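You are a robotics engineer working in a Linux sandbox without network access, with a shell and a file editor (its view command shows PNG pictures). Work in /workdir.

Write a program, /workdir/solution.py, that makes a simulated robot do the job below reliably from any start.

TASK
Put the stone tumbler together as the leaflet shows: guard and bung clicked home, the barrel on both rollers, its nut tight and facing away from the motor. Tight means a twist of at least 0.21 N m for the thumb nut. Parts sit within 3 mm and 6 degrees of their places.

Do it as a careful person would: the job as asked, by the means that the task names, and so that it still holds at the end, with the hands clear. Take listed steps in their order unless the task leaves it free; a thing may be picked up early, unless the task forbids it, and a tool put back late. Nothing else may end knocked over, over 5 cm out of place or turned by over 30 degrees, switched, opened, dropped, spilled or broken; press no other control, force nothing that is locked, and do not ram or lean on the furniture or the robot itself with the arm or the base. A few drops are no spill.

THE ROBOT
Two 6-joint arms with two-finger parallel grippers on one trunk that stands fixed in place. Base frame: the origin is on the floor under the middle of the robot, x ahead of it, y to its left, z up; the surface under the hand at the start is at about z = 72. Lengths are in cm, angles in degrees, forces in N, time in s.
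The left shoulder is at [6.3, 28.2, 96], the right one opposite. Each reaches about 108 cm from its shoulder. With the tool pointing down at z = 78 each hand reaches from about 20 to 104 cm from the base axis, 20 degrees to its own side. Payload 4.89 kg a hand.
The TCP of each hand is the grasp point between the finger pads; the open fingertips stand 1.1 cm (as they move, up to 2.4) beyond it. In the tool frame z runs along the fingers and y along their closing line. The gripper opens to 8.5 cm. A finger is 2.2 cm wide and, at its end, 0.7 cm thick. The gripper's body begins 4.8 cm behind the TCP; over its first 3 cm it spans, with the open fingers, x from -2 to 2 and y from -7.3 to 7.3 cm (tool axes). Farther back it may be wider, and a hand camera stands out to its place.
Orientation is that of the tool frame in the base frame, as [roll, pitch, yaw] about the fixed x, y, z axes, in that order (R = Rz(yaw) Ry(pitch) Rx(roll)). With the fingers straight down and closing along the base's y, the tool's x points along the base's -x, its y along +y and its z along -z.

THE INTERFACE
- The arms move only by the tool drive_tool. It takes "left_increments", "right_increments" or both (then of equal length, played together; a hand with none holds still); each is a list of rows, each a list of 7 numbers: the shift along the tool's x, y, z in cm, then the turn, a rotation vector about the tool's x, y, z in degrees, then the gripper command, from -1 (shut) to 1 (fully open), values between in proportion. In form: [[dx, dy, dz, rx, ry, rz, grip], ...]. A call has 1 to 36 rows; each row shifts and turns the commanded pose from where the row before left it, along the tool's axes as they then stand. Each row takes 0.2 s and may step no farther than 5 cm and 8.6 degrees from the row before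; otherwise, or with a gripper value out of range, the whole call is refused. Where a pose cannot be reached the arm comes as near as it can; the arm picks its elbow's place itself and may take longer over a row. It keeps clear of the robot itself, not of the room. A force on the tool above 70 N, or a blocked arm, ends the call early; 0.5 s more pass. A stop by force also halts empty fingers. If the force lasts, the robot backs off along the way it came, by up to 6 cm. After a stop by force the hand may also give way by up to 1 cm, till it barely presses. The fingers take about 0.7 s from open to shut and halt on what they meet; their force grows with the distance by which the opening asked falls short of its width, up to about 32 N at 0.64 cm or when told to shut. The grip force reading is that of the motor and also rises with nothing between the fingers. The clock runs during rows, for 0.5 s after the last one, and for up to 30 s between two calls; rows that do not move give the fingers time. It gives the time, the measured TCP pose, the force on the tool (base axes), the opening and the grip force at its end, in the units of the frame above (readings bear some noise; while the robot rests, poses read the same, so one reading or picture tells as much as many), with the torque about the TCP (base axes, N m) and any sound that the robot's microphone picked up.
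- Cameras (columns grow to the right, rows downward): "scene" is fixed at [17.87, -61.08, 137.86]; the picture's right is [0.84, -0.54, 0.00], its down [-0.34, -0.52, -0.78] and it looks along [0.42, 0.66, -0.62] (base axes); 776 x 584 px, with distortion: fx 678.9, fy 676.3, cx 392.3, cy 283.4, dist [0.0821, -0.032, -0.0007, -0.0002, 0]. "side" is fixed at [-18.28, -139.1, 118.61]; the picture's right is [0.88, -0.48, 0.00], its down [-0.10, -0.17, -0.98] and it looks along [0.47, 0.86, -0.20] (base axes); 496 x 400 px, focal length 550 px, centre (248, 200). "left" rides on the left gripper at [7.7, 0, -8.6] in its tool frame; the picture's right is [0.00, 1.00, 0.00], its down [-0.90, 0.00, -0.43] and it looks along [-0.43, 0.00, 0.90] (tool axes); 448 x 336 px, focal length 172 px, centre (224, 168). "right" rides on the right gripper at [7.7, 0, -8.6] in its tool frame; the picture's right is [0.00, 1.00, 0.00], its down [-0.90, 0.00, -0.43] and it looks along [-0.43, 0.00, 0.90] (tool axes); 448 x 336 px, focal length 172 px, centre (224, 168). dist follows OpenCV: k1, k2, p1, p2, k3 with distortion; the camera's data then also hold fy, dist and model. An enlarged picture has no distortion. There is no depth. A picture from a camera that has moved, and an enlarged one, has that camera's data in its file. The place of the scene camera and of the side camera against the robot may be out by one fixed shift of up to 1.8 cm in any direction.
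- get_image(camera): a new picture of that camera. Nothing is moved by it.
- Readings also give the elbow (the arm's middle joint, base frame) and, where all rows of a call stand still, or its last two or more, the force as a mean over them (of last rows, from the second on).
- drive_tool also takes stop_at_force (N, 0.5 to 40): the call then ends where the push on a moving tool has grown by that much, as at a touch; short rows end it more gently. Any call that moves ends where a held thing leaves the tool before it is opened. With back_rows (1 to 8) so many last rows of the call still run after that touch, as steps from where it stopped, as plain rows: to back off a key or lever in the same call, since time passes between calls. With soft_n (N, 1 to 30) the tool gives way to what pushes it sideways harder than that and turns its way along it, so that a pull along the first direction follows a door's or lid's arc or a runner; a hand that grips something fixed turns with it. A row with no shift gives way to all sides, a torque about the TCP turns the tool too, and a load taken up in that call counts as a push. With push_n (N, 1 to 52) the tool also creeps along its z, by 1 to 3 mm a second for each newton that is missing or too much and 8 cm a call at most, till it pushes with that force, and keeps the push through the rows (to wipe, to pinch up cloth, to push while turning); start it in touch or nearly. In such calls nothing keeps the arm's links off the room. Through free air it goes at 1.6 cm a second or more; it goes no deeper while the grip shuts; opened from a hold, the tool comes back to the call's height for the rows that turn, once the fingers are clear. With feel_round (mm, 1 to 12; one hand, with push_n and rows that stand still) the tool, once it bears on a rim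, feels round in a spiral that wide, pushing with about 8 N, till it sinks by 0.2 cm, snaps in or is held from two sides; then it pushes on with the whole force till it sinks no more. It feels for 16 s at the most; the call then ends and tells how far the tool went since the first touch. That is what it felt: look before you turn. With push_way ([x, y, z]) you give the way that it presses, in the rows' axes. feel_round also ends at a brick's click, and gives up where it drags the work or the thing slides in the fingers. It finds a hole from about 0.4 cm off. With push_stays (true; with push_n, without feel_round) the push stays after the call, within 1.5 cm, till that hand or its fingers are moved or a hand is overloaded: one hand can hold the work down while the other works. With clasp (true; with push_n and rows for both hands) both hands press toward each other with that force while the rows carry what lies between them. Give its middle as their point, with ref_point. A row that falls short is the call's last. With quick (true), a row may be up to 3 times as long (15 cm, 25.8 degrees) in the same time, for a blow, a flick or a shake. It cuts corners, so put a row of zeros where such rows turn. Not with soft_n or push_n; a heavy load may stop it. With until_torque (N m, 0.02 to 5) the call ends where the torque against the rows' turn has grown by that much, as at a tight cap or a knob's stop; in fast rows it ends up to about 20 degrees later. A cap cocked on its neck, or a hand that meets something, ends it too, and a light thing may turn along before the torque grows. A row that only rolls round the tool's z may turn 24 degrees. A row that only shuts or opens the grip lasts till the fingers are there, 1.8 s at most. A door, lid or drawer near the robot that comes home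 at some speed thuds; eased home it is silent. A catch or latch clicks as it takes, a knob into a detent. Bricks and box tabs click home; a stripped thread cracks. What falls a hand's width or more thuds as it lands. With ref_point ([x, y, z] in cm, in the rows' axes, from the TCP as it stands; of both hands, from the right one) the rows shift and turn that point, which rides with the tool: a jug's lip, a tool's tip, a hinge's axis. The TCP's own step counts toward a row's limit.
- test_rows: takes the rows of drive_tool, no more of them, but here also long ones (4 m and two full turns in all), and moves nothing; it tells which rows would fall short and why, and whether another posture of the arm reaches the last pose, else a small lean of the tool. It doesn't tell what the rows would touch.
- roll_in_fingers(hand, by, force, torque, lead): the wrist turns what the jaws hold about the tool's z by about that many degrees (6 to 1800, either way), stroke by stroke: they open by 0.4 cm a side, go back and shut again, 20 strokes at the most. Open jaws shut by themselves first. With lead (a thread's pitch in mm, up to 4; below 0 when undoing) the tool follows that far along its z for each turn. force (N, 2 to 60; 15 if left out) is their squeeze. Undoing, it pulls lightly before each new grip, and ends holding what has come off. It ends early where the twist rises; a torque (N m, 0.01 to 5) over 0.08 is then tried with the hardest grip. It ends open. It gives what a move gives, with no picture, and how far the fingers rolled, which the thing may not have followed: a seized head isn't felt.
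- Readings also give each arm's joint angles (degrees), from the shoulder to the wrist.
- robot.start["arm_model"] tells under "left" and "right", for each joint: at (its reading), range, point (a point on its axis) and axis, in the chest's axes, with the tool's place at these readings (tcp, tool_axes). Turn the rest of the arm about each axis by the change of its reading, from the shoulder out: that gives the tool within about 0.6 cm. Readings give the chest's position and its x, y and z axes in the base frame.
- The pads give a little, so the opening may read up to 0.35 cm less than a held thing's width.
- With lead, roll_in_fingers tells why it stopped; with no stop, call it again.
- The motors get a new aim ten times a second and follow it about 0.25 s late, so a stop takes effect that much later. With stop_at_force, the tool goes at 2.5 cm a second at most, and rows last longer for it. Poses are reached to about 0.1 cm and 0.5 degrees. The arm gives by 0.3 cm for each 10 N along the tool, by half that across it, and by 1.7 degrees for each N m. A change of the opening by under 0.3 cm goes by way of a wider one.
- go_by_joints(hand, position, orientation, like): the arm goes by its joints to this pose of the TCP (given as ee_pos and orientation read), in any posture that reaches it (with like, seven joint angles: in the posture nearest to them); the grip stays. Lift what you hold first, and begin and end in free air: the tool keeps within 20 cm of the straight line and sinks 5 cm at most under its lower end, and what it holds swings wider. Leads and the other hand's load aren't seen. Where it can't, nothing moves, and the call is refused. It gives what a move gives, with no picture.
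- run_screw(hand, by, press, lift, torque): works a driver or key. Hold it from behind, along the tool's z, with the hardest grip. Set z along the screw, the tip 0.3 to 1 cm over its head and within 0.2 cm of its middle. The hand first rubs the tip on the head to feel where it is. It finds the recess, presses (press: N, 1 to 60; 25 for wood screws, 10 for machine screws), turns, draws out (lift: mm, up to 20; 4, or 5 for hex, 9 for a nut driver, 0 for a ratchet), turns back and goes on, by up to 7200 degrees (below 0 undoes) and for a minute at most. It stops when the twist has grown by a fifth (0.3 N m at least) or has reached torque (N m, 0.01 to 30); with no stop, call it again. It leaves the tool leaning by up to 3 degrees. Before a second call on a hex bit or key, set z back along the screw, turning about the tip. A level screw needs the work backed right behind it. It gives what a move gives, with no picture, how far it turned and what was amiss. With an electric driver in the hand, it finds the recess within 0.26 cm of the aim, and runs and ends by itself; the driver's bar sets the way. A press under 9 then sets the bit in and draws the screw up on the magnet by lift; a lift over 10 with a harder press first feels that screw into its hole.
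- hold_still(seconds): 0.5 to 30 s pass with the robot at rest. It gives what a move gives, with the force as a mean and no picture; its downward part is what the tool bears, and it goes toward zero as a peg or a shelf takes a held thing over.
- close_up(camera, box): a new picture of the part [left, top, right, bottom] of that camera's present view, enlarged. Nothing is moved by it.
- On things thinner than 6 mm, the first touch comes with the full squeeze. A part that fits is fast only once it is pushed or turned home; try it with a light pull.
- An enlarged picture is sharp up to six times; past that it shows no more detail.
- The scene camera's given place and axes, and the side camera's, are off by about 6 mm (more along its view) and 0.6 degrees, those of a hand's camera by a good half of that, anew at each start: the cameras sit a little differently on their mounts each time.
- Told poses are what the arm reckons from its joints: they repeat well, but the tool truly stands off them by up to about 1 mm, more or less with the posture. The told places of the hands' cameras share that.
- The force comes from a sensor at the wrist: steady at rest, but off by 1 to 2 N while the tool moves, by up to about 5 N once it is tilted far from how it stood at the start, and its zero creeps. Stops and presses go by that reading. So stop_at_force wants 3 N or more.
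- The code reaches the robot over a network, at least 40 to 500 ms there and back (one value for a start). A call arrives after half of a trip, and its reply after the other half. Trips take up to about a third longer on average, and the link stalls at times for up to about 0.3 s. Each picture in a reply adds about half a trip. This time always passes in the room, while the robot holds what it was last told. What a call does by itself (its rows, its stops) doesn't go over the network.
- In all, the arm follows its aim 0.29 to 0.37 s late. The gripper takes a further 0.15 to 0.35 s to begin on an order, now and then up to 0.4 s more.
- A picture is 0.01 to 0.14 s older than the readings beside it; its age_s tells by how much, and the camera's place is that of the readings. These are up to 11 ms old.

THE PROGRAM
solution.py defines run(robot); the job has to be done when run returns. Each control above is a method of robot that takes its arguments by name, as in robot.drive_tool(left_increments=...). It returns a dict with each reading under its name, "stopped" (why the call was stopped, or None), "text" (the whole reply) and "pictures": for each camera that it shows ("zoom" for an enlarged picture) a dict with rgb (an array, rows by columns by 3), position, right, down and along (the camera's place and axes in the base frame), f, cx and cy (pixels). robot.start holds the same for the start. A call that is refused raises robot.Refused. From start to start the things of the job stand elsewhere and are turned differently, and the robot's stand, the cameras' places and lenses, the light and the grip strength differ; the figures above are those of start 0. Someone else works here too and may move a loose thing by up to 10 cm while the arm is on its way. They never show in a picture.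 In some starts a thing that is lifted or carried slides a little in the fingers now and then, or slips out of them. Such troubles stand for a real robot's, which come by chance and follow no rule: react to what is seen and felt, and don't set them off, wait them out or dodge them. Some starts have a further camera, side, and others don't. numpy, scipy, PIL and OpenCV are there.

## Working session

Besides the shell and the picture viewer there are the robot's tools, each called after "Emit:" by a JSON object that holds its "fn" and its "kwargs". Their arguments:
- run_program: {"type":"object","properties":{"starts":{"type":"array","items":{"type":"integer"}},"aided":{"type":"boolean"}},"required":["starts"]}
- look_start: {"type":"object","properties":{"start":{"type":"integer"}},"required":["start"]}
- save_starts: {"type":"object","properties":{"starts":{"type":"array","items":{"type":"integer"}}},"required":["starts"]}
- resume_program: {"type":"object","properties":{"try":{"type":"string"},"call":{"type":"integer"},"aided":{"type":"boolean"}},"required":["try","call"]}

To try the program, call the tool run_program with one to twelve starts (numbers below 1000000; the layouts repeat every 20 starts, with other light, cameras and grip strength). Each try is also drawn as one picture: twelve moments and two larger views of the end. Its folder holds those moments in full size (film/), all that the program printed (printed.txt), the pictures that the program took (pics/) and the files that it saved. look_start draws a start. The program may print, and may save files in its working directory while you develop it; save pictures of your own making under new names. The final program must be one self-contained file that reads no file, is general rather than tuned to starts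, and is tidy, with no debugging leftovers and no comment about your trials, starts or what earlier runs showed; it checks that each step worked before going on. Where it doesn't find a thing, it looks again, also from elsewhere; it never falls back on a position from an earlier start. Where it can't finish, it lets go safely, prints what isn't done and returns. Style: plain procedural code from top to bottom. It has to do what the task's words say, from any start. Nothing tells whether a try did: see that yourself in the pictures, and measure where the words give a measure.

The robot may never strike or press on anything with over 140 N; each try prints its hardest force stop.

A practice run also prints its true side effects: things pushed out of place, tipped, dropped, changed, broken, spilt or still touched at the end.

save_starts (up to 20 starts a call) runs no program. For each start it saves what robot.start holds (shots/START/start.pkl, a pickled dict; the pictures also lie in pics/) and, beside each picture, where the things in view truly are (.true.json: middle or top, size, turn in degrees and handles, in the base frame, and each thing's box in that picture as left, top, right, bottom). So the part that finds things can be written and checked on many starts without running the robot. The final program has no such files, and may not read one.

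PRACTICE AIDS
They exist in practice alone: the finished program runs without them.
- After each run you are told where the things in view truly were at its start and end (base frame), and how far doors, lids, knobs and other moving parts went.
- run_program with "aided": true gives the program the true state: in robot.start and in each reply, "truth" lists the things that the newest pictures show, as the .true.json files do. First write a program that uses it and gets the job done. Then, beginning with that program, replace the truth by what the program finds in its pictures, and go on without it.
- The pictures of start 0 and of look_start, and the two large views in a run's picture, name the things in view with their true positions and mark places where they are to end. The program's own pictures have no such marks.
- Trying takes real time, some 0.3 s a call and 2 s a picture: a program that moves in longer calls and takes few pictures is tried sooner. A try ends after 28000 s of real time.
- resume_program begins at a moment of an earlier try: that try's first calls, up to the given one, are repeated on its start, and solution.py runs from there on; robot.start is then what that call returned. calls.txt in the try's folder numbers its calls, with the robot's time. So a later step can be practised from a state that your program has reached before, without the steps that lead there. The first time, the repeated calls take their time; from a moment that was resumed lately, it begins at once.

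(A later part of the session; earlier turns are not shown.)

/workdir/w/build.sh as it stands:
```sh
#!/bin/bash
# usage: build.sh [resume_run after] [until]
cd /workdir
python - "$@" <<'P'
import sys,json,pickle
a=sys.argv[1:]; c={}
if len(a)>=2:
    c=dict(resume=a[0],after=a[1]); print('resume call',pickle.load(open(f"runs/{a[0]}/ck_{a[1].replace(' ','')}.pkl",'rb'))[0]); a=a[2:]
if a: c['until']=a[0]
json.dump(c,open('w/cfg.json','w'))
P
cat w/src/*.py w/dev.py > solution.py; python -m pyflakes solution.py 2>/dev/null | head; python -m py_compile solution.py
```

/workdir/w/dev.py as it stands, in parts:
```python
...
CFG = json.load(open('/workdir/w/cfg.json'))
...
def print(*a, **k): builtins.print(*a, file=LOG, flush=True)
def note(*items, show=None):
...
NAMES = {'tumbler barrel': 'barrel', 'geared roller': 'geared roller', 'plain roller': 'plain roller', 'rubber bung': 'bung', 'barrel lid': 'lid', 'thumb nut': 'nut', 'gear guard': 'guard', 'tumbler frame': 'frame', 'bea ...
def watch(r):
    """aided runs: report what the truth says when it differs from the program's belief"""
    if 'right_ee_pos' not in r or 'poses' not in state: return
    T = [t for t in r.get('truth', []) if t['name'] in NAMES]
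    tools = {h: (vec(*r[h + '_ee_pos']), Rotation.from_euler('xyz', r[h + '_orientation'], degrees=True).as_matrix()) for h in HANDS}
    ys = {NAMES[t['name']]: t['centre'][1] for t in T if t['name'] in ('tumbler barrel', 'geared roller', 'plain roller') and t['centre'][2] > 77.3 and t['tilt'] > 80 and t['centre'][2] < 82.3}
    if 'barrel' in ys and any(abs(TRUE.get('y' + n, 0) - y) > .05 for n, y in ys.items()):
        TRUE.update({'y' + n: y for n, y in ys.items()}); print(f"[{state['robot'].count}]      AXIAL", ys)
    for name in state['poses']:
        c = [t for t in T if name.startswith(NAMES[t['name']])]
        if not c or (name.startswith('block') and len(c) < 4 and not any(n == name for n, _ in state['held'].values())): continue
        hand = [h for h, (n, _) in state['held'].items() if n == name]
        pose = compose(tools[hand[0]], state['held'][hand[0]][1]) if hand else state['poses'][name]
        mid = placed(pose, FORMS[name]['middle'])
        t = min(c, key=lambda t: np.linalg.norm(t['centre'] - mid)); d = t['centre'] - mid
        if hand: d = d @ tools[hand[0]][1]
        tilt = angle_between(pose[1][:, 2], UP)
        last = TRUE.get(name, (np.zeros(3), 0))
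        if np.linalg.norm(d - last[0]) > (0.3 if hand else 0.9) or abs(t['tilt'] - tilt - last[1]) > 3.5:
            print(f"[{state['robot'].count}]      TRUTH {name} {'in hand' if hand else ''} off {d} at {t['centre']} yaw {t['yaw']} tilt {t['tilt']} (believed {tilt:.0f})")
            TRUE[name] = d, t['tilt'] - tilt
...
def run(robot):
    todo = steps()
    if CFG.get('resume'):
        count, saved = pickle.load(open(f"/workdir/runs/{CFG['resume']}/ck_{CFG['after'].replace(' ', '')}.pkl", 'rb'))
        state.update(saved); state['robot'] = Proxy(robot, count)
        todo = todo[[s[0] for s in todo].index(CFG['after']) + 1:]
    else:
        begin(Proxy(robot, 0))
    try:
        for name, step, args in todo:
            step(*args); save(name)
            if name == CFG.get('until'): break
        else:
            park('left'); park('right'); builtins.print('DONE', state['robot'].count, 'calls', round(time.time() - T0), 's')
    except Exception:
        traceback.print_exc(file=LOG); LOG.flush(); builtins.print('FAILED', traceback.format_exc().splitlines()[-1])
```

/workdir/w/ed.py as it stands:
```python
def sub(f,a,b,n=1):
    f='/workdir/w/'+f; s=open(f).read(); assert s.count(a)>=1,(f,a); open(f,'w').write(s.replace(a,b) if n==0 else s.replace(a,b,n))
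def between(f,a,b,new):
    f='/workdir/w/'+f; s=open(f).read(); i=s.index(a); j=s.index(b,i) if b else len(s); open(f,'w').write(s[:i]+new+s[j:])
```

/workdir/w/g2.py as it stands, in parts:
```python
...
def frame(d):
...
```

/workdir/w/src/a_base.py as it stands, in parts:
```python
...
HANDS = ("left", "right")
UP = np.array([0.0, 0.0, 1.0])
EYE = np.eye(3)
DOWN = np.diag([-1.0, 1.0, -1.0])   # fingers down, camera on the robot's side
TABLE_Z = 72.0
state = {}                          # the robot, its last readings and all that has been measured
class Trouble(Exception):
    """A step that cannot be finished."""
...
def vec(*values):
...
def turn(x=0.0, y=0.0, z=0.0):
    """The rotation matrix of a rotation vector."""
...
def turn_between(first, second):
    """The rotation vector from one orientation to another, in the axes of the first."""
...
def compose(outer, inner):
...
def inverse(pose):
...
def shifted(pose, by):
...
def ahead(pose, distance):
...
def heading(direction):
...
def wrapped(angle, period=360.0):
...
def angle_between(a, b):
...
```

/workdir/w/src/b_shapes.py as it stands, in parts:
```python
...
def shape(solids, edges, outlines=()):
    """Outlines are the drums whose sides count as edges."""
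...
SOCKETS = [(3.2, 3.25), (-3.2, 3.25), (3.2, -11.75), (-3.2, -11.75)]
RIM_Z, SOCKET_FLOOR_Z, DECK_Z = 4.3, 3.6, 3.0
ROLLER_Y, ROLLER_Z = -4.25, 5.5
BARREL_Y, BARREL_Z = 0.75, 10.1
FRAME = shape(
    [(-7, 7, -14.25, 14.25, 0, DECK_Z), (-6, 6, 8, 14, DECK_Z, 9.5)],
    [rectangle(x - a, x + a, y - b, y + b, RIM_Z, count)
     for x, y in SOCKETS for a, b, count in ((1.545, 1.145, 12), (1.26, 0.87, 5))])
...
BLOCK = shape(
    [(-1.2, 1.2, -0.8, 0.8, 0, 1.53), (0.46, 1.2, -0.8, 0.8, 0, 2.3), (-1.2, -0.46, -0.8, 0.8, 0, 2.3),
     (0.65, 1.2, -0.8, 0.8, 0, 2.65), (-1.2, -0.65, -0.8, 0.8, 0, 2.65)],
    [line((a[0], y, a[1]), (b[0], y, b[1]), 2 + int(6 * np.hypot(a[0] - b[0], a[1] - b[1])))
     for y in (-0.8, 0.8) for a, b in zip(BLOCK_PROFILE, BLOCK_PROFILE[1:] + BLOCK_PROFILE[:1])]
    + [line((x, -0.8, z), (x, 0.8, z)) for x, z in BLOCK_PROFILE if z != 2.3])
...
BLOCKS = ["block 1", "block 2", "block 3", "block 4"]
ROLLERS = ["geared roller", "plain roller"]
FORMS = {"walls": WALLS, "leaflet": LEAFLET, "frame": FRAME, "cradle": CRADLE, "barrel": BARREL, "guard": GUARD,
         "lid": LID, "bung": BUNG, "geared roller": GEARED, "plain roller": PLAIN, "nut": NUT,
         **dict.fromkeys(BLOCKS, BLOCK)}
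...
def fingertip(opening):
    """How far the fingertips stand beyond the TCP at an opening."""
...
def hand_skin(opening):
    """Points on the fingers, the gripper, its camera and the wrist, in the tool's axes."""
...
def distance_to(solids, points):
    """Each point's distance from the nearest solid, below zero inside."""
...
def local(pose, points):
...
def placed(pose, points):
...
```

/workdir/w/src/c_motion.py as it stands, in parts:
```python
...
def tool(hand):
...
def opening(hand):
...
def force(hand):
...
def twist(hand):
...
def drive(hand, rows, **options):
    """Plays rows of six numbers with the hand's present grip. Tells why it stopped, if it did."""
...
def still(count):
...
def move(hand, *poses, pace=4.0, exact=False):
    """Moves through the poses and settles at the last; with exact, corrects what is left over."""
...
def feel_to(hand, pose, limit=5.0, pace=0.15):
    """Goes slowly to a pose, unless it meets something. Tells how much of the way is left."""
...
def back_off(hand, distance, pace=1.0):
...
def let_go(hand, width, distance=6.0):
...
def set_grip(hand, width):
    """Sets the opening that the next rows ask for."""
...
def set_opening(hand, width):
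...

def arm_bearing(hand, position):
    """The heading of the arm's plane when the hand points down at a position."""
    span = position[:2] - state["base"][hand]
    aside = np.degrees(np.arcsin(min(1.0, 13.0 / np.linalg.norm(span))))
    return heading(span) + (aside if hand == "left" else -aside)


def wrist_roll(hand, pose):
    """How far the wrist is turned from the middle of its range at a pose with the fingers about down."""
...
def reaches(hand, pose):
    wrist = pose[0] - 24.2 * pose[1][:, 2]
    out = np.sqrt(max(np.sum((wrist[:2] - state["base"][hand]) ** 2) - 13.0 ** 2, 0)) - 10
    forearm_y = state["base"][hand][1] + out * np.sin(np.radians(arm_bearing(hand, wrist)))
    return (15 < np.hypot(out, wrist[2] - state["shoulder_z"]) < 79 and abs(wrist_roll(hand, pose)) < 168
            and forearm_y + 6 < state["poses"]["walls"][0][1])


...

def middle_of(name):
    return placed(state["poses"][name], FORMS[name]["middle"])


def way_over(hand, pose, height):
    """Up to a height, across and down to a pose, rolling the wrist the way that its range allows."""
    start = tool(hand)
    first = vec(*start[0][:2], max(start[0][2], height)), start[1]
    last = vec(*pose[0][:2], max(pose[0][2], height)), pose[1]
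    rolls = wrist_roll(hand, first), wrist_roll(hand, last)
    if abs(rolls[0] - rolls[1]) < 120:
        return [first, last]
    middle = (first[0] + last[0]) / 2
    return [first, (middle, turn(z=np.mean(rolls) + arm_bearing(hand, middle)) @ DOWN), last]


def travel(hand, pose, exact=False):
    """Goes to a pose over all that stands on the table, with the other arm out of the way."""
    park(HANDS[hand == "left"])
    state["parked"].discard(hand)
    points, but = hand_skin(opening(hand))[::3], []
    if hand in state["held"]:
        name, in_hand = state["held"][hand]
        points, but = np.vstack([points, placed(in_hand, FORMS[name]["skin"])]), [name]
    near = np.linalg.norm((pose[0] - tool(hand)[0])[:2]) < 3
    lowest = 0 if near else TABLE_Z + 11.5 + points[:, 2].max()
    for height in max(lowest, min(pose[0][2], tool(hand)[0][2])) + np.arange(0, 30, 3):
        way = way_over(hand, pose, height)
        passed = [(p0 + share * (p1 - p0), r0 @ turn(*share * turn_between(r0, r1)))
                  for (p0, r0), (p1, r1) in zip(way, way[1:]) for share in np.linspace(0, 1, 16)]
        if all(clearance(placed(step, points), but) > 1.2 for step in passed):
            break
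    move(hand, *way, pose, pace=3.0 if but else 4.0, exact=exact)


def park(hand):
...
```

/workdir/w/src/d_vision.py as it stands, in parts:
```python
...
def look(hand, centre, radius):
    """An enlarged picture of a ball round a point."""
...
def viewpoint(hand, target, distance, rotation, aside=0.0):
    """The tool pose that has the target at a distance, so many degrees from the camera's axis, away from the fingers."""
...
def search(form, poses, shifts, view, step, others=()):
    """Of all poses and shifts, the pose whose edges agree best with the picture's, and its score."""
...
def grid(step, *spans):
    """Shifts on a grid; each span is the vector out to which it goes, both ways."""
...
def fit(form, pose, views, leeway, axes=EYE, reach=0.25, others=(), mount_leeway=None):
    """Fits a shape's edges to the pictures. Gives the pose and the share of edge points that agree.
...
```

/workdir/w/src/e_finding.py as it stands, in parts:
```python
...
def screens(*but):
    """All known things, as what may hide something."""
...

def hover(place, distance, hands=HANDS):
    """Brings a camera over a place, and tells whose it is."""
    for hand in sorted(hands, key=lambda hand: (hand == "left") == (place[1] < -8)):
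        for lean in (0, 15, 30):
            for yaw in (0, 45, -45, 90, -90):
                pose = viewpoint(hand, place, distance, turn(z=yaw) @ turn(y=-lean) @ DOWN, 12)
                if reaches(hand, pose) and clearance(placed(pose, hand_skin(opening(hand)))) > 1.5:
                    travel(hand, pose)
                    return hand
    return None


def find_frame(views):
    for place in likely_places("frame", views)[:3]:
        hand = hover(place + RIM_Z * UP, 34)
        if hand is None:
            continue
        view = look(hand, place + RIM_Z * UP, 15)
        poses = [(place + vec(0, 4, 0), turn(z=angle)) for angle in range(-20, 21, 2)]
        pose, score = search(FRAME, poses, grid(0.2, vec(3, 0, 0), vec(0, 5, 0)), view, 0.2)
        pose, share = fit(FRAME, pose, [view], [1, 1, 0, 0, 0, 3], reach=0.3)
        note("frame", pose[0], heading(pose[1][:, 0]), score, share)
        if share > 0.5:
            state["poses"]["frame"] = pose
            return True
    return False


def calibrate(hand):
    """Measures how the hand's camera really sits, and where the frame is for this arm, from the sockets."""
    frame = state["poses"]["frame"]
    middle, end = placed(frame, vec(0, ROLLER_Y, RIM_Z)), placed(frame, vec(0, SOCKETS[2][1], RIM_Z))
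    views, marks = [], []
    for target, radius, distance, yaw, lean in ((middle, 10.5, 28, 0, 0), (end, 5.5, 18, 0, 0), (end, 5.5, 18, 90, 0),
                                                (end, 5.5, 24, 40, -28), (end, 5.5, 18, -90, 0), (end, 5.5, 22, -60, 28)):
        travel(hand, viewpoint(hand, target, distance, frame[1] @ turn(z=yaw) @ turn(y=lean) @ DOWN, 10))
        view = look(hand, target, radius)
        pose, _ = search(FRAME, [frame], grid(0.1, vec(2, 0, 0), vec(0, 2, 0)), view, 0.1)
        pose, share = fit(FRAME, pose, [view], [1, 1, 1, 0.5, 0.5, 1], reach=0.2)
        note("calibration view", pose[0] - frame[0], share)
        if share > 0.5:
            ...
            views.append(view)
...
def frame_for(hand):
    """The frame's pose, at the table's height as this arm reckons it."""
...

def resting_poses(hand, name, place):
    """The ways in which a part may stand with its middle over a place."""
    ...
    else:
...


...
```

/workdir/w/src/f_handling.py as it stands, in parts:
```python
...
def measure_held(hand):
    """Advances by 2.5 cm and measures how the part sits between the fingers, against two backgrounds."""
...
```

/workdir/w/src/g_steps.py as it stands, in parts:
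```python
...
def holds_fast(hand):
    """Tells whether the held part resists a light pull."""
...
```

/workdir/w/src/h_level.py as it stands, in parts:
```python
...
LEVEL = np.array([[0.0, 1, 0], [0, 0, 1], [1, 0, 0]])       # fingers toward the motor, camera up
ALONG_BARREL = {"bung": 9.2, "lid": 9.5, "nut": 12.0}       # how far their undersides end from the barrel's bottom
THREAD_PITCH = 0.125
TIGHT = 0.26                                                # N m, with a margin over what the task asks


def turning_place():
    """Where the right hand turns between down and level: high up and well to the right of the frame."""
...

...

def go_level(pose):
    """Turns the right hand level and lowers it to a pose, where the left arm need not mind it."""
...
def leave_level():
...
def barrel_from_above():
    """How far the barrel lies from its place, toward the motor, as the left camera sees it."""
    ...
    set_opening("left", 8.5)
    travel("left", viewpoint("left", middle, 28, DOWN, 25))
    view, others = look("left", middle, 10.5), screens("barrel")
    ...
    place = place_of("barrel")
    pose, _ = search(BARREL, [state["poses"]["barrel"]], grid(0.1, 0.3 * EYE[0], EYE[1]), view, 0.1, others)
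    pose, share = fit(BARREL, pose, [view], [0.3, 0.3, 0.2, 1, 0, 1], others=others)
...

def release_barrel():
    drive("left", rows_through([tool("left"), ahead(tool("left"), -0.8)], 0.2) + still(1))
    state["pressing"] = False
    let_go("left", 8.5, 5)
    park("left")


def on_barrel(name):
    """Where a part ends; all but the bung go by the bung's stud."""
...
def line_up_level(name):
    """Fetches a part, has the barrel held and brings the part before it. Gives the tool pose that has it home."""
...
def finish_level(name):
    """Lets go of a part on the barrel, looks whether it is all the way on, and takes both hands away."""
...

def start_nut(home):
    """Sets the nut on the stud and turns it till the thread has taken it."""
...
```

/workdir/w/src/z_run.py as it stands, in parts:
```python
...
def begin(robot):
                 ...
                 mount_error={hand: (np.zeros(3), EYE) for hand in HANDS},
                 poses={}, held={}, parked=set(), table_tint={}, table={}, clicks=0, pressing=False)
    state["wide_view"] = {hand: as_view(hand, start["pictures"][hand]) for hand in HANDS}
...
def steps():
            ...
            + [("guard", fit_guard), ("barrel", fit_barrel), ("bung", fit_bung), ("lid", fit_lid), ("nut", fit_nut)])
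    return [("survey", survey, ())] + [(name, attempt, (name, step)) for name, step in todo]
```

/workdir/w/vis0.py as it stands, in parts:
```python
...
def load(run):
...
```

```bash
cd /workdir/runs; ls | tail -20 | tr '\n' ' '; for r in 020* 021*; do echo "== $r"; grep -v -E "match|frame|options" $r/log.txt | cut -c1-210 | tail -42; done
```

```text
014_start21 015_start21 016_start21 017_start21 018_start25 018_start27 019_start40 019_start41 019_start42 019_start43 019_start44 019_start45 019_start46 019_start47 019_start48 019_start49 019_start50 019_start51 020_start46 021_start46 == 020_start46
[572]      AXIAL {'barrel': 6.6}
[572]      TRUTH block 1  off [-6.63 -0.04  0.47] at [53.0, 14.4, 77.5] yaw -95.0 tilt 75 (believed 0)
[572]      TRUTH block 2  off [-0.21 -0.04  0.47] at [53.0, 14.4, 77.5] yaw -95.0 tilt 75 (believed 0)
[578] twists [-0.01 -0.01  0.01  0.   -0.01  0.   -0.01 -0.01 -0.01  0.   -0.01  0.    0.    0.01]
[579]      AXIAL {'barrel': 6.4}
[579]      TRUTH lid  off [ 1.74 -0.46 -2.68] at [58.2, 0.6, 79.4] yaw -169.0 tilt 91 (believed 90)
[579] back [-0.03 -0.03 -0.02] [ -0.38   0.18 -25.  ] [  1.  45.   0. 106.  70.  -2. -16.]
[580] stroke [-0.02 -0.05 -0.03] [ -0.38   0.12 -22.  ] [  1.  45.   0. 105.  66.  -2. -16.] [ 0.4  0.4 -0.8] -0.00 0.00
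[594] twists [-0.    0.01 -0.    0.   -0.01  0.01  0.    0.01  0.01  0.01 -0.    0.01  0.01  0.  ]
[595]   drive_tool: stopped in row 1 (left hand): the held thing left the tool; the commanded pose is now the  []
[595]      AXIAL {'barrel': 6.5}
[595]      TRUTH bung  off [ 2.25 -0.05 -2.66] at [58.7, 0.7, 79.5] yaw 15.0 tilt 90 (believed 90)
[595]      TRUTH nut  off [ 2.64  0.1  -2.71] at [59.2, -1.5, 79.5] yaw 16.0 tilt 90 (believed 90)
[601] sight nut [ 0.34  0.05 -0.43] 0.21
[601] TROUBLE the nut is not where it should be
[603]      AXIAL {'barrel': 6.4}
[605]      AXIAL {'barrel': 6.6}
[605]      TRUTH lid  off [ 2.64 -0.26 -2.68] at [59.1, 0.8, 79.4] yaw -167.0 tilt 90 (believed 90)
Traceback (most recent call last):
  File "solution.py", line 1341, in attempt
    return step(name)
  File "solution.py", line 1304, in fit_nut
    finish_level(name)
    ~~~~~~~~~~~~^^^^^^
  File "solution.py", line 1225, in finish_level
    out = sight_level(name, on_barrel(name))
  File "solution.py", line 1145, in sight_level
    raise Trouble(f"the {name} is not where it should be")
<run_path>.Trouble: the nut is not where it should be

During handling of the above exception, another exception occurred:

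Traceback (most recent call last):
  File "solution.py", line 1425, in run
    step(*args); save(name)
    ~~~~^^^^^^^
  File "solution.py", line 1347, in attempt
    look_for(name)
    ~~~~~~~~^^^^^^
  File "solution.py", line 835, in look_for
    raise Trouble(f"the {name} is not to be seen")
<run_path>.Trouble: the nut is not to be seen
== 021_start46
[534] open [ 0.    0.07 -0.08] [  0.02   0.06 -30.4 ] [ 98.8  41.    0.1 -45.5] [1.2 1.1 0.9] 0.01 4.23 [-2.5  1.4 20.7]
[538]      AXIAL {'geared roller': 8.2, 'plain roller': 7.0, 'barrel': 6.8}
[538] centre [-0.03  0.03  0.  ] [ 0.02 -0.    0.  ] [ 95.7  29.9   0.  -25.2] [ 1.  -0.1  1.3] 0.01 4.23 [-1.9  0.3 19.8]
[539] free [-0.07  0.02  0.05] [  0.11   0.03 -30.  ] [ 99.9  45.2   0.1 -41.5] [-1.  -0.1  1.3] 0.03 4.29 [-1.8  0.6 20.4]
[540]      TRUTH lid  off [ 0.54 -2.06 -0.48] at [57.0, -1.0, 81.6] yaw -138.0 tilt 110 (believed 90)
[540] free [-0.07  0.03  0.09] [ -0.07  -0.04 -59.9 ] [104.2  60.9  -0.1 -58.1] [0.8 0.7 0.6] 0.01 4.23 [-2.2  0.3 20.6]
[541]      TRUTH nut  off [ 26.95 -34.59  -8.7 ] at [83.5, -36.5, 73.5] yaw -49.0 tilt 90 (believed 87)
[541] free [-0.06  0.07  0.11] [ -0.18  -0.1  -30.1 ] [100.9  48.4  -0.3 -38.9] [0.9 0.7 0.5] 0.02 4.23 [-2.3  0.4 20.5]
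[542]      TRUTH nut  off [ 37.35 -50.09  -8.7 ] at [93.9, -52.0, 73.5] yaw -81.0 tilt 90 (believed 87)
[542] free [-0.08  0.06  0.13] [ 0.12 -0.    0.  ] [ 97.1  35.5   0.  -20. ] [1.3 1.4 1.5] -0.02 4.23 [-2.2 -0.1 19.9]
[543] free [-0.05  0.02  0.14] [-0.08 -0.08 30.  ] [93.6 22.5 -0.2 -1.9] [0.8 0.5 1.8] -0.00 4.23 [-2.5 -0.1 19.9]
[544] free [-0.06  0.05  0.06] [-0.26 -0.06 60.2 ] [90.1  9.4 -0.3 15.9] [0.8 0.9 1.5] 0.02 4.23 [-2.6 -0.4 19.8]
[545] free [-0.07  0.03  0.1 ] [ -0.07  -0.04 -60.2 ] [106.8  71.2  -0.1 -49.9] [0.5 0.7 1.4] -0.00 4.23 [-2.1 -0.4 19.8]
[546]      TRUTH lid  off [ 0.34 -1.26 -0.28] at [56.8, -0.2, 81.8] yaw -159.0 tilt 95 (believed 90)
[547] shut [-0.06  0.02  0.1 ] [ -0.07  -0.04 -60.2 ] [106.8  71.2  -0.1 -49.9] [ 0.3  0.5 -0.3] 0.01 0.00 [-2.1 -0.3 20.1]
[548]   on [-0.11  0.02  0.1 ] [ -0.28  -0.07 -30.2 ] [103.5  57.9  -0.4 -31. ] [0.6 0.4 0.2] -0.00 0.00 [-2.2 -0.5 20.3]
[549]   on [-0.11 -0.    0.13] [-0.48 -0.09 -0.05] [100.2  45.3  -0.5 -11.8] [0.3 0.3 0.1] 0.01 0.00 [-2.  -0.5 20. ]
[550]      TRUTH lid  off [ 0.34 -1.46 -0.38] at [56.8, -0.4, 81.7] yaw -152.0 tilt 99 (believed 90)
[550]   on [-0.09  0.02  0.15] [-0.28 -0.08 29.8 ] [96.4 32.1 -0.4  6.6] [ 0.1  1.  -0.1] 0.01 0.00 [-2.7 -0.3 20. ]
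[551]   on [-0.1  -0.    0.15] [-0.35 -0.11 59.9 ] [92.9 19.3 -0.4 25. ] [0.3 0.3 0. ] -0.00 0.00 [-2.  -0.7 20.1]
[552] back [-0.07 -0.04  0.09] [ -0.26  -0.04 -60.2 ] [109.   79.7  -0.3 -43.1] [ 0.3 -0.2 -0.6] 0.01 4.17 [-1.9 -0.3 20.1]
[554] shut [-0.08 -0.    0.11] [ -0.26  -0.04 -60.3 ] [108.9  79.7  -0.3 -43.1] [ 0.4  0.2 -0.3] 0.01 0.00 [-2.3 -1.  19.6]
[555]   on [-0.04  0.01  0.09] [ -0.37  -0.05 -30.2 ] [105.6  65.7  -0.4 -24.5] [ 0.3 -0.3 -0.2] -0.00 0.00 [-2.2 -1.1 19.7]
[556]   on [-0.11 -0.06  0.04] [-0.18 -0.    0.  ] [102.1  52.2  -0.1  -5.8] [0.2 0.1 0.2] 0.01 0.00 [-2.3 -0.4 20.3]
[557]   on [-0.16 -0.1   0.06] [-0.37 -0.   29.7 ] [98.6 39.2 -0.3 12.5] [-0.5  0.1 -0.5] -0.01 0.00 [-2.2 -1.  19.1]
[558]   on [-0.12 -0.07 -0.  ] [-0.07  0.04 59.6 ] [94.7 25.6 -0.1 30.4] [ 1.   0.2 -0.4] -0.00 0.00 [-2.3 -0.6 19.9]
[559] back [-0.15 -0.1   0.06] [ -0.07  -0.04 -60.3 ] [110.2  85.3  -0.1 -38.7] [ 0.6  0.5 -0.1] 0.01 4.20 [-2.2  0.  20.4]
[560]   on [-0.12 -0.04  0.02] [ 0.02 -0.01 60.  ] [96.1 31.2  0.1 35.9] [ 0.3 -0.1  0.1] 0.02 0.00 [-2.  -0.4 19.9]
[561] back [-0.1  -0.04  0.06] [ -0.07  -0.04 -60.4 ] [111.1  90.2  -0.1 -34.7] [ 0.8  0.6 -1. ] 0.01 4.20 [-2.3 -0.5 19.8]
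[562]   on [-0.16 -0.09  0.05] [ 0.02 -0.01 60.  ] [97.5 36.1  0.  40.2] [-0.5  0.  -0.4] 0.01 0.00 [-2.1 -0.3 19.9]
[563] back [-0.16 -0.05  0.03] [  0.02   0.01 -60.2 ] [112.1  95.4   0.  -30.4] [0.6 0.5 0.1] 0.01 4.23 [-2.3  0.2 20.6]
[564]   on [-0.16 -0.09  0.09] [-0.07  0.04 59.7 ] [98.8 40.6 -0.1 43.9] [ 0.7  0.4 -0.1] -0.00 0.00 [-2.4 -0.9 19.8]
[565] back [-0.16 -0.05  0.06] [  0.2    0.01 -60.4 ] [112.6  98.6   0.1 -28. ] [0.2 0.6 0.5] -0.00 4.23 [-1.9 -1.2 19.7]
Traceback (most recent call last):
  File "solution.py", line 1418, in run
    step(*args); save(name)
    ~~~~^^^^^^^
  File "solution.py", line 1334, in attempt
    return step(name)
  File "solution.py", line 1299, in fit_nut
    raise SystemError
SystemError
```

```bash
cd /workdir/w; cat > t1.py <<'E'
exec(open('/workdir/w/off.py').read())
import json
for s in range(20):
    T={}
    for f in glob.glob(f'/workdir/shots/{s}/**/*.true.json',recursive=True):
        d=json.load(open(f)); d=d if isinstance(d,list) else d.get('things',d)
        for t in d: T[t['name'],tuple(t.get('centre',t.get('top',[0]))[:2])]=t
    if s==0: print([ (k[0]) for k in T]); print([t for k,t in T.items() if 'cradle' in k[0] or 'frame' in k[0] or 'leaf' in k[0]])
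    fr=[t for k,t in T.items() if k[0]=='tumbler frame'][0]; c=np.array(fr['centre'][:2])
    print(s,c,{k[0].split()[-1]:tuple((np.array(k[1])-c).round().astype(int).tolist()) for k,t in T.items() if any(w in k[0] for w in('barrel','bung','nut','cradle','leaflet'))})
E
python t1.py
```

```text
['bearing block', 'bearing block', 'bearing block', 'bearing block', 'geared roller', 'plain roller', 'tumbler barrel', 'barrel lid', 'gear guard', 'rubber bung', 'thumb nut', 'tumbler frame', 'roller cradle']
[{'name': 'tumbler frame', 'centre': [71.5, 11.3, 76.7], 'size': [28.5, 14.0, 9.5], 'yaw': -90.0, 'tilt': 0, 'foot_top_z': [72.0, 81.5], 'box': [92, 162, 210, 226]}, {'name': 'roller cradle', 'centre': [77.2, 37.8, 73.2], 'size': [11.0, 11.0, 2.4], 'yaw': -108.0, 'tilt': 0, 'foot_top_z': [72.0, 74.4], 'box': [229, 181, 279, 224]}]
0 [71.5 11.3] {'barrel': (8, -29), 'lid': (-12, -35), 'bung': (-10, -21), 'nut': (-13, -48), 'cradle': (6, 26)}
1 [56.5  6.3] {'barrel': (-27, -28), 'lid': (-3, -38), 'bung': (-15, -29), 'nut': (1, -19), 'cradle': (3, 31), 'leaflet': (26, -2)}
2 [66.5  6.3] {'barrel': (19, -33), 'lid': (3, -26), 'bung': (-15, -36), 'nut': (2, -44), 'cradle': (-5, 30)}
3 [61.5  1.3] {'barrel': (6, -22), 'lid': (-8, -42), 'bung': (-6, -21), 'nut': (-12, -12), 'cradle': (4, 23), 'leaflet': (23, -11)}
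4 [56.5 11.3] {'barrel': (2, -25), 'lid': (-7, -39), 'bung': (-16, -24), 'nut': (17, -35), 'cradle': (-11, 29), 'leaflet': (26, -9)}
5 [61.5  1.3] {'barrel': (25, -31), 'lid': (-12, -46), 'bung': (-20, 1), 'nut': (1, -22), 'leaflet': (25, 1), 'cradle': (-1, 29)}
6 [56.5 11.3] {'barrel': (-2, -22), 'lid': (-8, -37), 'bung': (-26, -18), 'nut': (9, -25), 'cradle': (2, 28), 'leaflet': (23, -1)}
7 [61.5  1.3] {'barrel': (12, -33), 'lid': (-12, -39), 'bung': (-17, -13), 'nut': (-5, -29), 'leaflet': (20, -1), 'cradle': (-4, 26)}Traceback (most recent call last):
  File "/workdir/w/t1.py", line 9, in <module>
    fr=[t for k,t in T.items() if k[0]=='tumbler frame'][0]; c=np.array(fr['centre'][:2])
       ~~~~~~~~~~~~~~~~~~~~~~~~~~~~~~~~~~~~~~~~~~~~~~~~~^^^
IndexError: list index out of range
```

```bash
cd /workdir/w; cp -r src src_bak_ctx; cat > e1.py <<'E'
exec(open('/workdir/w/ed.py').read())
between('src/c_motion.py','def arm_bearing','def middle_of','''def arm_at(hand, pose):
    """The arm's posture at a tool pose: the heading of its plane, the wrist's bend and roll, and the wrist's three joints."""
    x, _, z = pose[1].T
    wrist, offset = pose[0] - 24.2 * z, 13.4 if hand == "right" else -13.4
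    span = wrist[:2] - state["base"][hand]
    bearing = heading(span) - np.degrees(np.arcsin(np.clip(offset / np.linalg.norm(span), -1, 1)))
    normal = turn(z=bearing)[:, 1]
    link = np.cross(z, normal) / max(np.linalg.norm(np.cross(z, normal)), 1e-6)
    return {"bearing": bearing, "bend": angle_between(z, normal), "roll": heading((-x @ link, x @ np.cross(z, link))),
            "joints": np.array([wrist, wrist - 10 * link, wrist - 10 * link - offset * normal])}


def reaches(hand, pose):
    """Tells whether the arm reaches a pose with its wrist clear of the table, the walls and the leaflet."""
    arm = arm_at(hand, pose)
    stretch = np.linalg.norm(arm["joints"][2] - vec(*state["base"][hand], state["shoulder_z"]))
    return (15 < stretch < 79 and abs(arm["roll"]) < 168 and 20 < arm["bend"] < 160
            and arm["joints"][:, 2].min() > TABLE_Z + 8
            and all(distance_to(FORMS[name]["solids"], local(state["poses"][name], arm["joints"])).min() > 6
                    for name in ("walls", "leaflet") if name in state["poses"]))


def clearance(points, but=(), enough=3.0):
    """How near the points come to any known thing."""
    middle = (points.min(0) + points.max(0)) / 2
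    size = np.linalg.norm(points - middle, axis=1).max()
    return min([distance_to(FORMS[name]["solids"], local(pose, points)).min()
                for name, pose in state["poses"].items() if name not in but
                and np.linalg.norm(middle_of(name) - middle) < size + FORMS[name]["radius"] + enough] + [enough])


''')
between('src/c_motion.py','def way_over','def travel','''def way_over(hand, pose, height):
    """Up to a height, across and down to a pose, rolling the wrist the way that its range allows."""
    start = tool(hand)
    first = vec(*start[0][:2], max(start[0][2], height)), start[1]
    last = vec(*pose[0][:2], max(pose[0][2], height)), pose[1]
    rolls = arm_at(hand, first)["roll"], arm_at(hand, last)["roll"]
    if abs(rolls[0] - rolls[1]) < 120 and np.linalg.norm(turn_between(first[1], last[1])) < 100:
        return [first, last]
    middle = (first[0] + last[0]) / 2
    return [first, (middle, turn(z=np.mean(rolls) + arm_at(hand, (middle, DOWN))["bearing"]) @ DOWN), last]


''')
sub('src/f_handling.py','abs(wrist_roll(hand, pose))','abs(arm_at(hand, pose)["roll"])')
between('src/e_finding.py','def hover','def find_frame','''def vantage(hand, target, distance, yaw, lean):
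    """A tool pose in reach from which the camera sees a target, turned as little as may be from the yaw; or None."""
    for more in (0, 30, -30, 60, -60, 90, -90, 135, -135):
        pose = viewpoint(hand, target, distance, turn(z=yaw + more) @ turn(y=lean) @ DOWN, 11)
        if reaches(hand, pose) and clearance(placed(pose, hand_skin(opening(hand)))) > 1.5:
            return pose
    return None


def hover(place, distance, hands=HANDS):
    """Brings a camera over a place, and tells whose it is."""
    for hand in sorted(hands, key=lambda hand: (hand == "left") == (place[1] < -8)):
        for lean in (0, -15, -30):
            pose = vantage(hand, place, distance, 0, lean)
            if pose:
                travel(hand, pose)
                return hand
    return None


''')
sub('src/e_finding.py','''        travel(hand, viewpoint(hand, target, distance, frame[1] @ turn(z=yaw) @ turn(y=lean) @ DOWN, 10))
''','''        pose = vantage(hand, target, distance, yaw, lean)
        if pose is None:
            continue
        travel(hand, pose)
''')
E
python e1.py; cat > t1.py <<'E'
exec(open('/workdir/w/off.py').read())
for r in ('019_start44','019_start46','019_start41','019_start45'):
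    c,s=pickle.load(open(f'/workdir/runs/{r}/ck_guard.pkl','rb')); state.update(s)
    print(r,c,state['poses']['frame'][0],state['poses']['leaflet'][0],state['poses']['walls'][0],state['base'])
    for h in HANDS:
        a=arm_at(h,tool(h)); print(h,a['bearing'],a['bend'],a['roll'],np.round(state['readings'][h+'_joint angles'],1))
    for fx in (56.5,61.5,66.5,71.5):
      for fy in (1.3,6.3,11.3):
        if r!='019_start44': continue
        state['poses']={'walls':(vec(fx+37,58,72),EYE),'frame':(vec(fx,fy,72),EYE),'leaflet':(vec(fx+10,fy,72),turn(y=27))}
        end=vec(fx,fy-11.75,76.3); out=[]
        for h in HANDS:
          for d,yaw,lean in ((18,0,0),(18,90,0),(24,40,-28),(18,-90,0),(22,-60,28)):
            p=vantage(h,end,d,yaw,lean); out.append(None if p is None else round(heading(p[1][:,1])-90))
        print(fx,fy,out)
E
python t1.py
```

```text
019_start44 332 [56.331 11.242 72.106] [73.697  2.396 72.   ] [94.8 69.2 72. ] {'left': array([ 5.99, 42.02]), 'right': array([  5.99, -41.98])}
left -13.600875328134704 88.5679745108879 -76.09209747523755 [ 13.6  13.4   0.  109.7 122.6  91.4 -76.1]
right -43.23886683807678 90.14135452145698 43.23894874336548 [-43.3 -33.3   0.  125.2  91.9  90.1 -43.3]
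56.5 1.3 [0, 90, 40, -90, -90, 0, 90, 40, -90, -60]
56.5 6.3 [0, 90, 40, -90, -90, 0, 90, 40, -90, -60]
56.5 11.3 [0, 90, 40, -90, -60, 0, 90, 40, -90, -60]
61.5 1.3 [0, 90, 40, -90, -120, 0, 90, 40, -90, -60]
61.5 6.3 [0, 90, 40, -90, -90, 0, 90, 40, -90, -60]
61.5 11.3 [0, 90, 40, -90, -90, 0, 90, 40, -90, -60]
66.5 1.3 [0, 90, 40, -90, -120, 0, 90, 40, -90, -60]
66.5 6.3 [0, 90, 40, -90, -120, 0, 90, 40, -90, -60]
66.5 11.3 [0, 90, 40, -90, -90, 0, 90, 40, -90, -60]
71.5 1.3 [0, 90, 40, -90, -150, 0, 90, 40, -90, -60]
71.5 6.3 [0, 90, 40, -90, -120, 0, 90, 40, -90, -60]
71.5 11.3 [0, 90, 40, -90, -120, 0, 90, 40, -90, -60]
019_start46 331 [56.352 11.156 72.126] [69.375 11.01  72.   ] [94.4 69.2 72. ] {'left': array([ 6.  , 42.03]), 'right': array([  6.  , -41.97])}
left -13.610608728111275 88.58731851168515 -76.58008395707108 [ 13.6  13.4   0.  109.6 122.5  91.4 -76.6]
right -42.79640286612065 90.3560099499299 42.79710376004166 [-42.8 -33.1   0.  124.8  91.8  90.3 -42.8]
019_start41 347 [56.529  6.227 72.085] [73.87   4.064 72.   ] [94.8 64.4 72. ] {'left': array([ 6.01, 41.98]), 'right': array([  6.01, -42.02])}
left -17.888318735229262 90.03580668738658 107.98935930632703 [ 17.9  15.7   0.  107.  123.2  89.9 108. ]
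right -43.33357858526858 90.00000000000001 43.433578585268585 [-43.4 -33.4   0.  125.3  91.9  90.  -43.4]
019_start45 332 [61.524  1.223 72.063] [76.665  2.027 72.   ] [99.6 59.2 72. ] {'left': array([ 6., 42.]), 'right': array([  6., -42.])}
left -20.89596071454403 90.0932978850497 111.09599001935743 [ 20.9  24.3   0.   94.5 118.9  90.  111.2]
right -43.37294877892419 90.06428485005517 43.27265409992217 [-43.4 -33.3   0.  125.1  91.7  90.  -43.3]
```

```bash
cd /workdir/w; cat > e1.py <<'E'
exec(open('/workdir/w/ed.py').read())
sub('src/e_finding.py','def resting_poses','''def move_frame(pose):
    """Sets the frame's pose, and carries along the parts that sit in it."""
    change = compose(pose, inverse(state["poses"]["frame"]))
    for name in ["frame"] + state["fitted"]:
        state["poses"][name] = compose(change, state["poses"][name])


def locate_frame(slack, spin):
    """Measures the frame with its blocks from above, within a shift and a turn of where it was. Tells whether it is there."""
    middle = placed(state["poses"]["frame"], vec(0, ROLLER_Y, RIM_Z))
    hand = hover(middle, 28 + slack)
    if hand is None:
        return False
    spots = [vec(x, y, SOCKET_FLOOR_Z) for name, (x, y) in zip(BLOCKS, SOCKETS) if name in state["fitted"]]
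    form = shape(FRAME["solids"] + [solid + np.repeat(spot, 2) for spot in spots for solid in BLOCK["solids"]],
                 [FRAME["edges"]] + [BLOCK["edges"] + np.r_[spot, 0, 0, 0] for spot in spots])
    frame, others, view = frame_for(hand), screens("frame", *BLOCKS), look(hand, middle, 9.5 + slack)
    poses = [(frame[0], turn(z=angle) @ frame[1]) for angle in np.arange(-spin, spin + 0.1, 1.0)]
    pose, score = search(form, poses, grid(0.12, slack * EYE[0], slack * EYE[1]), view, 0.12, others)
    pose, share = fit(form, pose, [view], [1, 1, 0, 0, 0, 3], others=others)
    note("frame located", pose[0] - frame[0], turn_between(frame[1], pose[1]), score, share, show=(form, pose, view))
    if share > 0.5:
        move_frame(pose)
    return share > 0.5


def resting_poses''')
between('src/h_level.py','def turning_place','def go_level','''def wrist_bend(frame):
    """How far the right wrist is from straight when the level hand is at the barrel's mouth."""
    pose = compose(frame, (vec(0, -8, BARREL_Z), LEVEL))
    return wrapped(heading(pose[1][:, 2]) - 90 - arm_at("right", pose)["bearing"])


def swung_frame(angle):
    pivot = vec(0, -7, 0)
    return compose(frame_for("left"), (pivot - turn(z=angle) @ pivot, turn(z=angle)))


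def swing_frame():
    """A straight wrist cannot work level, so the frame is turned a little by its motor till the wrist is bent."""
    if wrist_bend(state["poses"]["frame"]) > 4:
        return
    angle = next((angle for angle in range(20) if wrist_bend(swung_frame(angle)) > 6), 20)
    grip = vec(3.4, 11, 7.0 + fingertip(6.0)), DOWN
    set_opening("left", 8.0)
    travel("left", shifted(compose(frame_for("left"), grip), 5 * UP))
    if feel_to("left", compose(frame_for("left"), grip), 5.0, 0.4) > 0.4:
        raise Trouble("the fingers do not go round the motor")
    set_opening("left", 0)
    in_hand = compose(inverse(tool("left")), frame_for("left"))
    note("motor", opening("left"), force("left"), angle)
    feel_to("left", compose(swung_frame(angle), inverse(in_hand)), 30.0, 0.3)
    note("swung", opening("left"), force("left"), vec(*state["readings"]["left_moment"]))
    move_frame(compose(tool("left"), in_hand))
    move_frame((frame_for("left")[0], turn(z=heading(state["poses"]["frame"][1][:, 0]))))
    let_go("left", 8.0)
    if not locate_frame(1.5, 5):
        raise Trouble("the frame is not to be made out")
    note("bend", wrist_bend(state["poses"]["frame"]))


def turning_place():
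    """Where the right hand turns between down and level: high up and well before the barrel."""
    return placed(state["poses"]["frame"], vec(-3, -24, 23))


def level_tool(point, roll=0.0):
    """The level tool pose that has the held part's underside at a point."""
    name, (position, axes) = state["held"]["right"]
    if angle_between(axes[:, 2], -UP) > 4:
        raise Trouble(f"the {name} has swung in the fingers")
    rotation = state["poses"]["frame"][1] @ LEVEL @ turn(z=roll)
    return point - rotation @ position, rotation


''')
sub('src/h_level.py','viewpoint("left", middle, 28, DOWN, 25)','viewpoint("left", middle, 28, state["poses"]["frame"][1] @ DOWN, 25)')
sub('src/h_level.py','grid(0.1, 0.3 * EYE[0], EYE[1]), view','grid(0.1, 0.3 * place[1][:, 0], place[1][:, 2]), view')
between('src/h_level.py','def start_nut',None,'''def start_nut():
    """Sets the nut on the stud and turns it, about its own axis, till the thread has taken it."""
    for _ in range(3):
        home, axis = level_tool(on_barrel("nut")[0], -STROKE / 2), state["held"]["right"][1][0]
        move("right", ahead(home, -4), ahead(home, -1.5), exact=True)
        feel_to("right", home, 3.5, 0.06)
        note("entered", local(home, tool("right")[0]), axis)
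        drive("right", [np.r_[axis - turn(z=5) @ axis, 0, 0, 5]] * (STROKE // 5), push_n=4)
        note("turned", local(home, tool("right")[0]), force("right"), vec(*state["readings"]["right_joint angles"]).round())
        if holds_fast("right"):
            return
        back_off("right", 4)
        move("right", ahead(level_tool(on_barrel("nut")[0]), -9))
        measure_held("right")
    raise Trouble("the nut does not take on the thread")


def rolled():
    return turn_between(state["poses"]["frame"][1] @ LEVEL, tool("right")[1])[2]


def roll(angle, pace, **options):
    count = max(1, int(np.ceil(abs(angle) / pace)))
    return drive("right", still(1) + [vec(0, 0, 0, 0, 0, angle / count)] * count + still(3), **options)


def screw_down():
    """Turns the nut on stroke by stroke till it is tight. Between strokes the hand gives way to the nut's side push."""
    shift = state["held"].pop("right")[1][0] - vec(0, 0, 0.45 + fingertip(2.9))
    seated = False
    for _ in range(30):
        loaded = force("right")
        set_opening("right", 4.4)
        push, unloaded = (loaded - force("right")) @ tool("right")[1], twist("right")
        shift += np.r_[np.clip(0.015 * push[:2], -0.08, 0.08), THREAD_PITCH * (rolled() + STROKE / 2) / 360]
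        note("stroke", push, shift, unloaded, rolled(), vec(*state["readings"]["right_joint angles"]).round()[4:], force("left"))
        drive("right", [np.r_[shift, 0, 0, 0]])
        shift = np.zeros(3)
        roll(-STROKE / 2 - rolled(), 24)
        set_grip("right", 0)
        seated = seated or roll(STROKE, 15, until_torque=0.1)
        while seated and rolled() < STROKE / 2:
            roll(3, 3)
            note("  twist", twist("right") - unloaded, rolled(), opening("right"))
            if unloaded - twist("right") >= TIGHT:
                return
    raise Trouble("the nut does not come tight")


def centre_barrel():
    """Moves the barrel by its nut back to its place, should the work have shifted it."""
    for _ in range(4):
        off = barrel_from_above()
        if abs(off) < 0.07:
            break
        set_opening("right", 0)
        drive("right", [vec(0, 0, -off / 6, 0, 0, 0)] * 6 + still(2))
        set_opening("right", 4.4)
        for name in ("barrel", "bung", "lid"):
            state["poses"][name] = ahead(state["poses"][name], off)
    if abs(off) > 0.25:
        raise Trouble("the barrel does not stay in its place")


def fit_nut(name):
    line_up_level(name)
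    start_nut()
    screw_down()
    set_opening("right", 4.4)
    roll(-rolled(), 15)
    release_barrel()
    centre_barrel()
    park("left")
    finish_level(name)
''')
sub('src/h_level.py','THREAD_PITCH = 0.125\n','THREAD_PITCH = 0.125\nSTROKE = 120\n')
sub('src/h_level.py','''    state["pressing"] = False
    let_go("left", 8.5, 5)
    park("left")
''','''    state["pressing"] = False
    let_go("left", 8.5, 5)
''')
sub('src/h_level.py','''    release_barrel()
    leave_level()
    if out''','''    if state["pressing"]:
        release_barrel()
    park("left")
    leave_level()
    if out''')
sub('src/z_run.py','poses={}, held={},','poses={}, held={}, fitted=[],')
sub('src/z_run.py','''            return step(name)
''','''            step(name)
            return state["fitted"].append(name)
''')
sub('src/z_run.py','''    return [("survey", survey, ())] + [(name, attempt, (name, step)) for name, step in todo]''','''    todo = [(name, attempt, (name, step)) for name, step in todo]
    return [("survey", survey, ())] + todo[:7] + [("swing", swing_frame, ())] + todo[7:]''')
sub('dev.py','''        todo = todo[[s[0]''','''        state.setdefault('fitted', [n for n in BLOCKS + ROLLERS + ['guard', 'barrel', 'bung', 'lid']][:[s[0] for s in todo if s[0] != 'swing'].index(CFG['after']) if CFG['after'] != 'swing' else 7])
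        todo = todo[[s[0]''')
# axial lines in the frame's own axes
sub('dev.py',"ys = {NAMES[t['name']]: t['centre'][1] for t in T","""fr = [t for t in T if t['name'] == 'tumbler frame']
    if fr:
        new = vec(*fr[0]['centre'][:2], 72), turn(z=wrapped(fr[0]['yaw'] + 90, 180))
        if 'F' not in TRUE or np.linalg.norm(new[0] - TRUE['F'][0]) > .15: print(f"[{state['robot'].count}]      FRAME", fr[0]['centre'], fr[0]['yaw'])
        TRUE['F'] = new
    ys = {NAMES[t['name']]: round(float(local(TRUE['F'], vec(*t['centre']))[1] + (3.15 if 'gear' in t['name'] else 4.25)), 2) for t in T * ('F' in TRUE)""")
sub('dev.py',"abs(TRUE.get('y' + n, 0) - y) > .05","abs(TRUE.get('y' + n, 9) - y) > .06")
E
python e1.py; ./build.sh 019_start46 guard
```

```text
resume call 331
```

Emit:
{"fn": "resume_program", "kwargs": {"try": "019_start46", "call": 331, "aided": true}}

```text
start 46: the program ran to its end; ended at 3387 s after 1584 calls; force stops 0; side effects: none; picture: runs/022_start46/film.png
truly, at the start (base frame, cm): bearing block middle [41.9, -1.0, 73.4], turned -80.0 degrees; bearing block middle [43.8, -7.9, 73.4], turned 145.0 degrees; bearing block middle [66.5, 3.3, 73.4], turned 114.0 degrees; bearing block middle [35.8, 6.3, 73.4], turned -18.0 degrees; geared roller middle [57.4, 42.8, 74.5], turned -92.0 degrees; plain roller middle [58.3, 36.3, 74.5], turned -92.0 degrees; tumbler barrel middle [54.6, -11.0, 77.0], turned 153.0 degrees; barrel lid middle [48.7, -25.5, 73.2], turned -143.0 degrees; gear guard middle [43.7, 24.8, 75.3], turned -48.0 degrees; rubber bung middle [30.5, -6.5, 73.7], turned 169.0 degrees; thumb nut middle [65.1, -13.5, 72.8], turned -61.0 degrees; roller cradle middle [58.4, 39.6, 73.2], turned -92.0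 degrees; tumbler frame middle [56.5, 11.3, 76.7], turned -90.0 degrees; leaflet middle [79.6, 10.3, 85.3], turned -91.0 degrees
truly, at the end (base frame, cm): bearing block middle [50.4, 13.4, 77.2], turned -78.0 degrees; bearing block middle [68.7, 18.9, 73.4], turned -74.0 degrees; bearing block middle [45.9, -5.9, 72.8], turned 112.0 degrees; bearing block middle [68.8, -1.1, 73.6], turned 155.0 degrees; geared roller middle [44.6, 7.2, 74.9], turned -13.0 degrees; plain roller middle [66.7, 8.2, 73.1], turned -174.0 degrees; tumbler barrel middle [55.7, 7.2, 79.5], turned 39.0 degrees; barrel lid middle [59.4, 2.5, 79.4], turned -141.0 degrees; gear guard middle [41.2, 8.0, 75.2], turned -19.0 degrees; rubber bung middle [59.4, 2.5, 79.5], turned 39.0 degrees; thumb nut middle [60.6, 0.9, 79.5], turned 39.0 degrees; marble sample middle [39.0, -55.0, 72.8], turned -86.0 degrees; marble sample middle [46.5, -55.0, 72.8], turned -95.0 degrees; sample mailer left inner wall middle [29.5, -63.3, 72.1], turned to 0.0 degrees (shut 90.0, open 0.0); sample mailer left wall top middle [29.5, -66.5, 72.1], turned to 0.0 degrees (shut 90.0, open 0.0); marble sample middle [54.0, -55.0, 72.8], turned -87.0 degrees
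truly, parts that move: sample mailer left inner wall turns from 90 (shut) to 0 (open) degrees: 0 at the start, 0 to 0 on the way, 0 at the end; sample mailer left wall top turns from 90 (shut) to 0 (open) degrees: 0 at the start, 0 to 0 on the way, 0 at the end
FAILED <run_path>.Trouble: the nut is not to be seen
```

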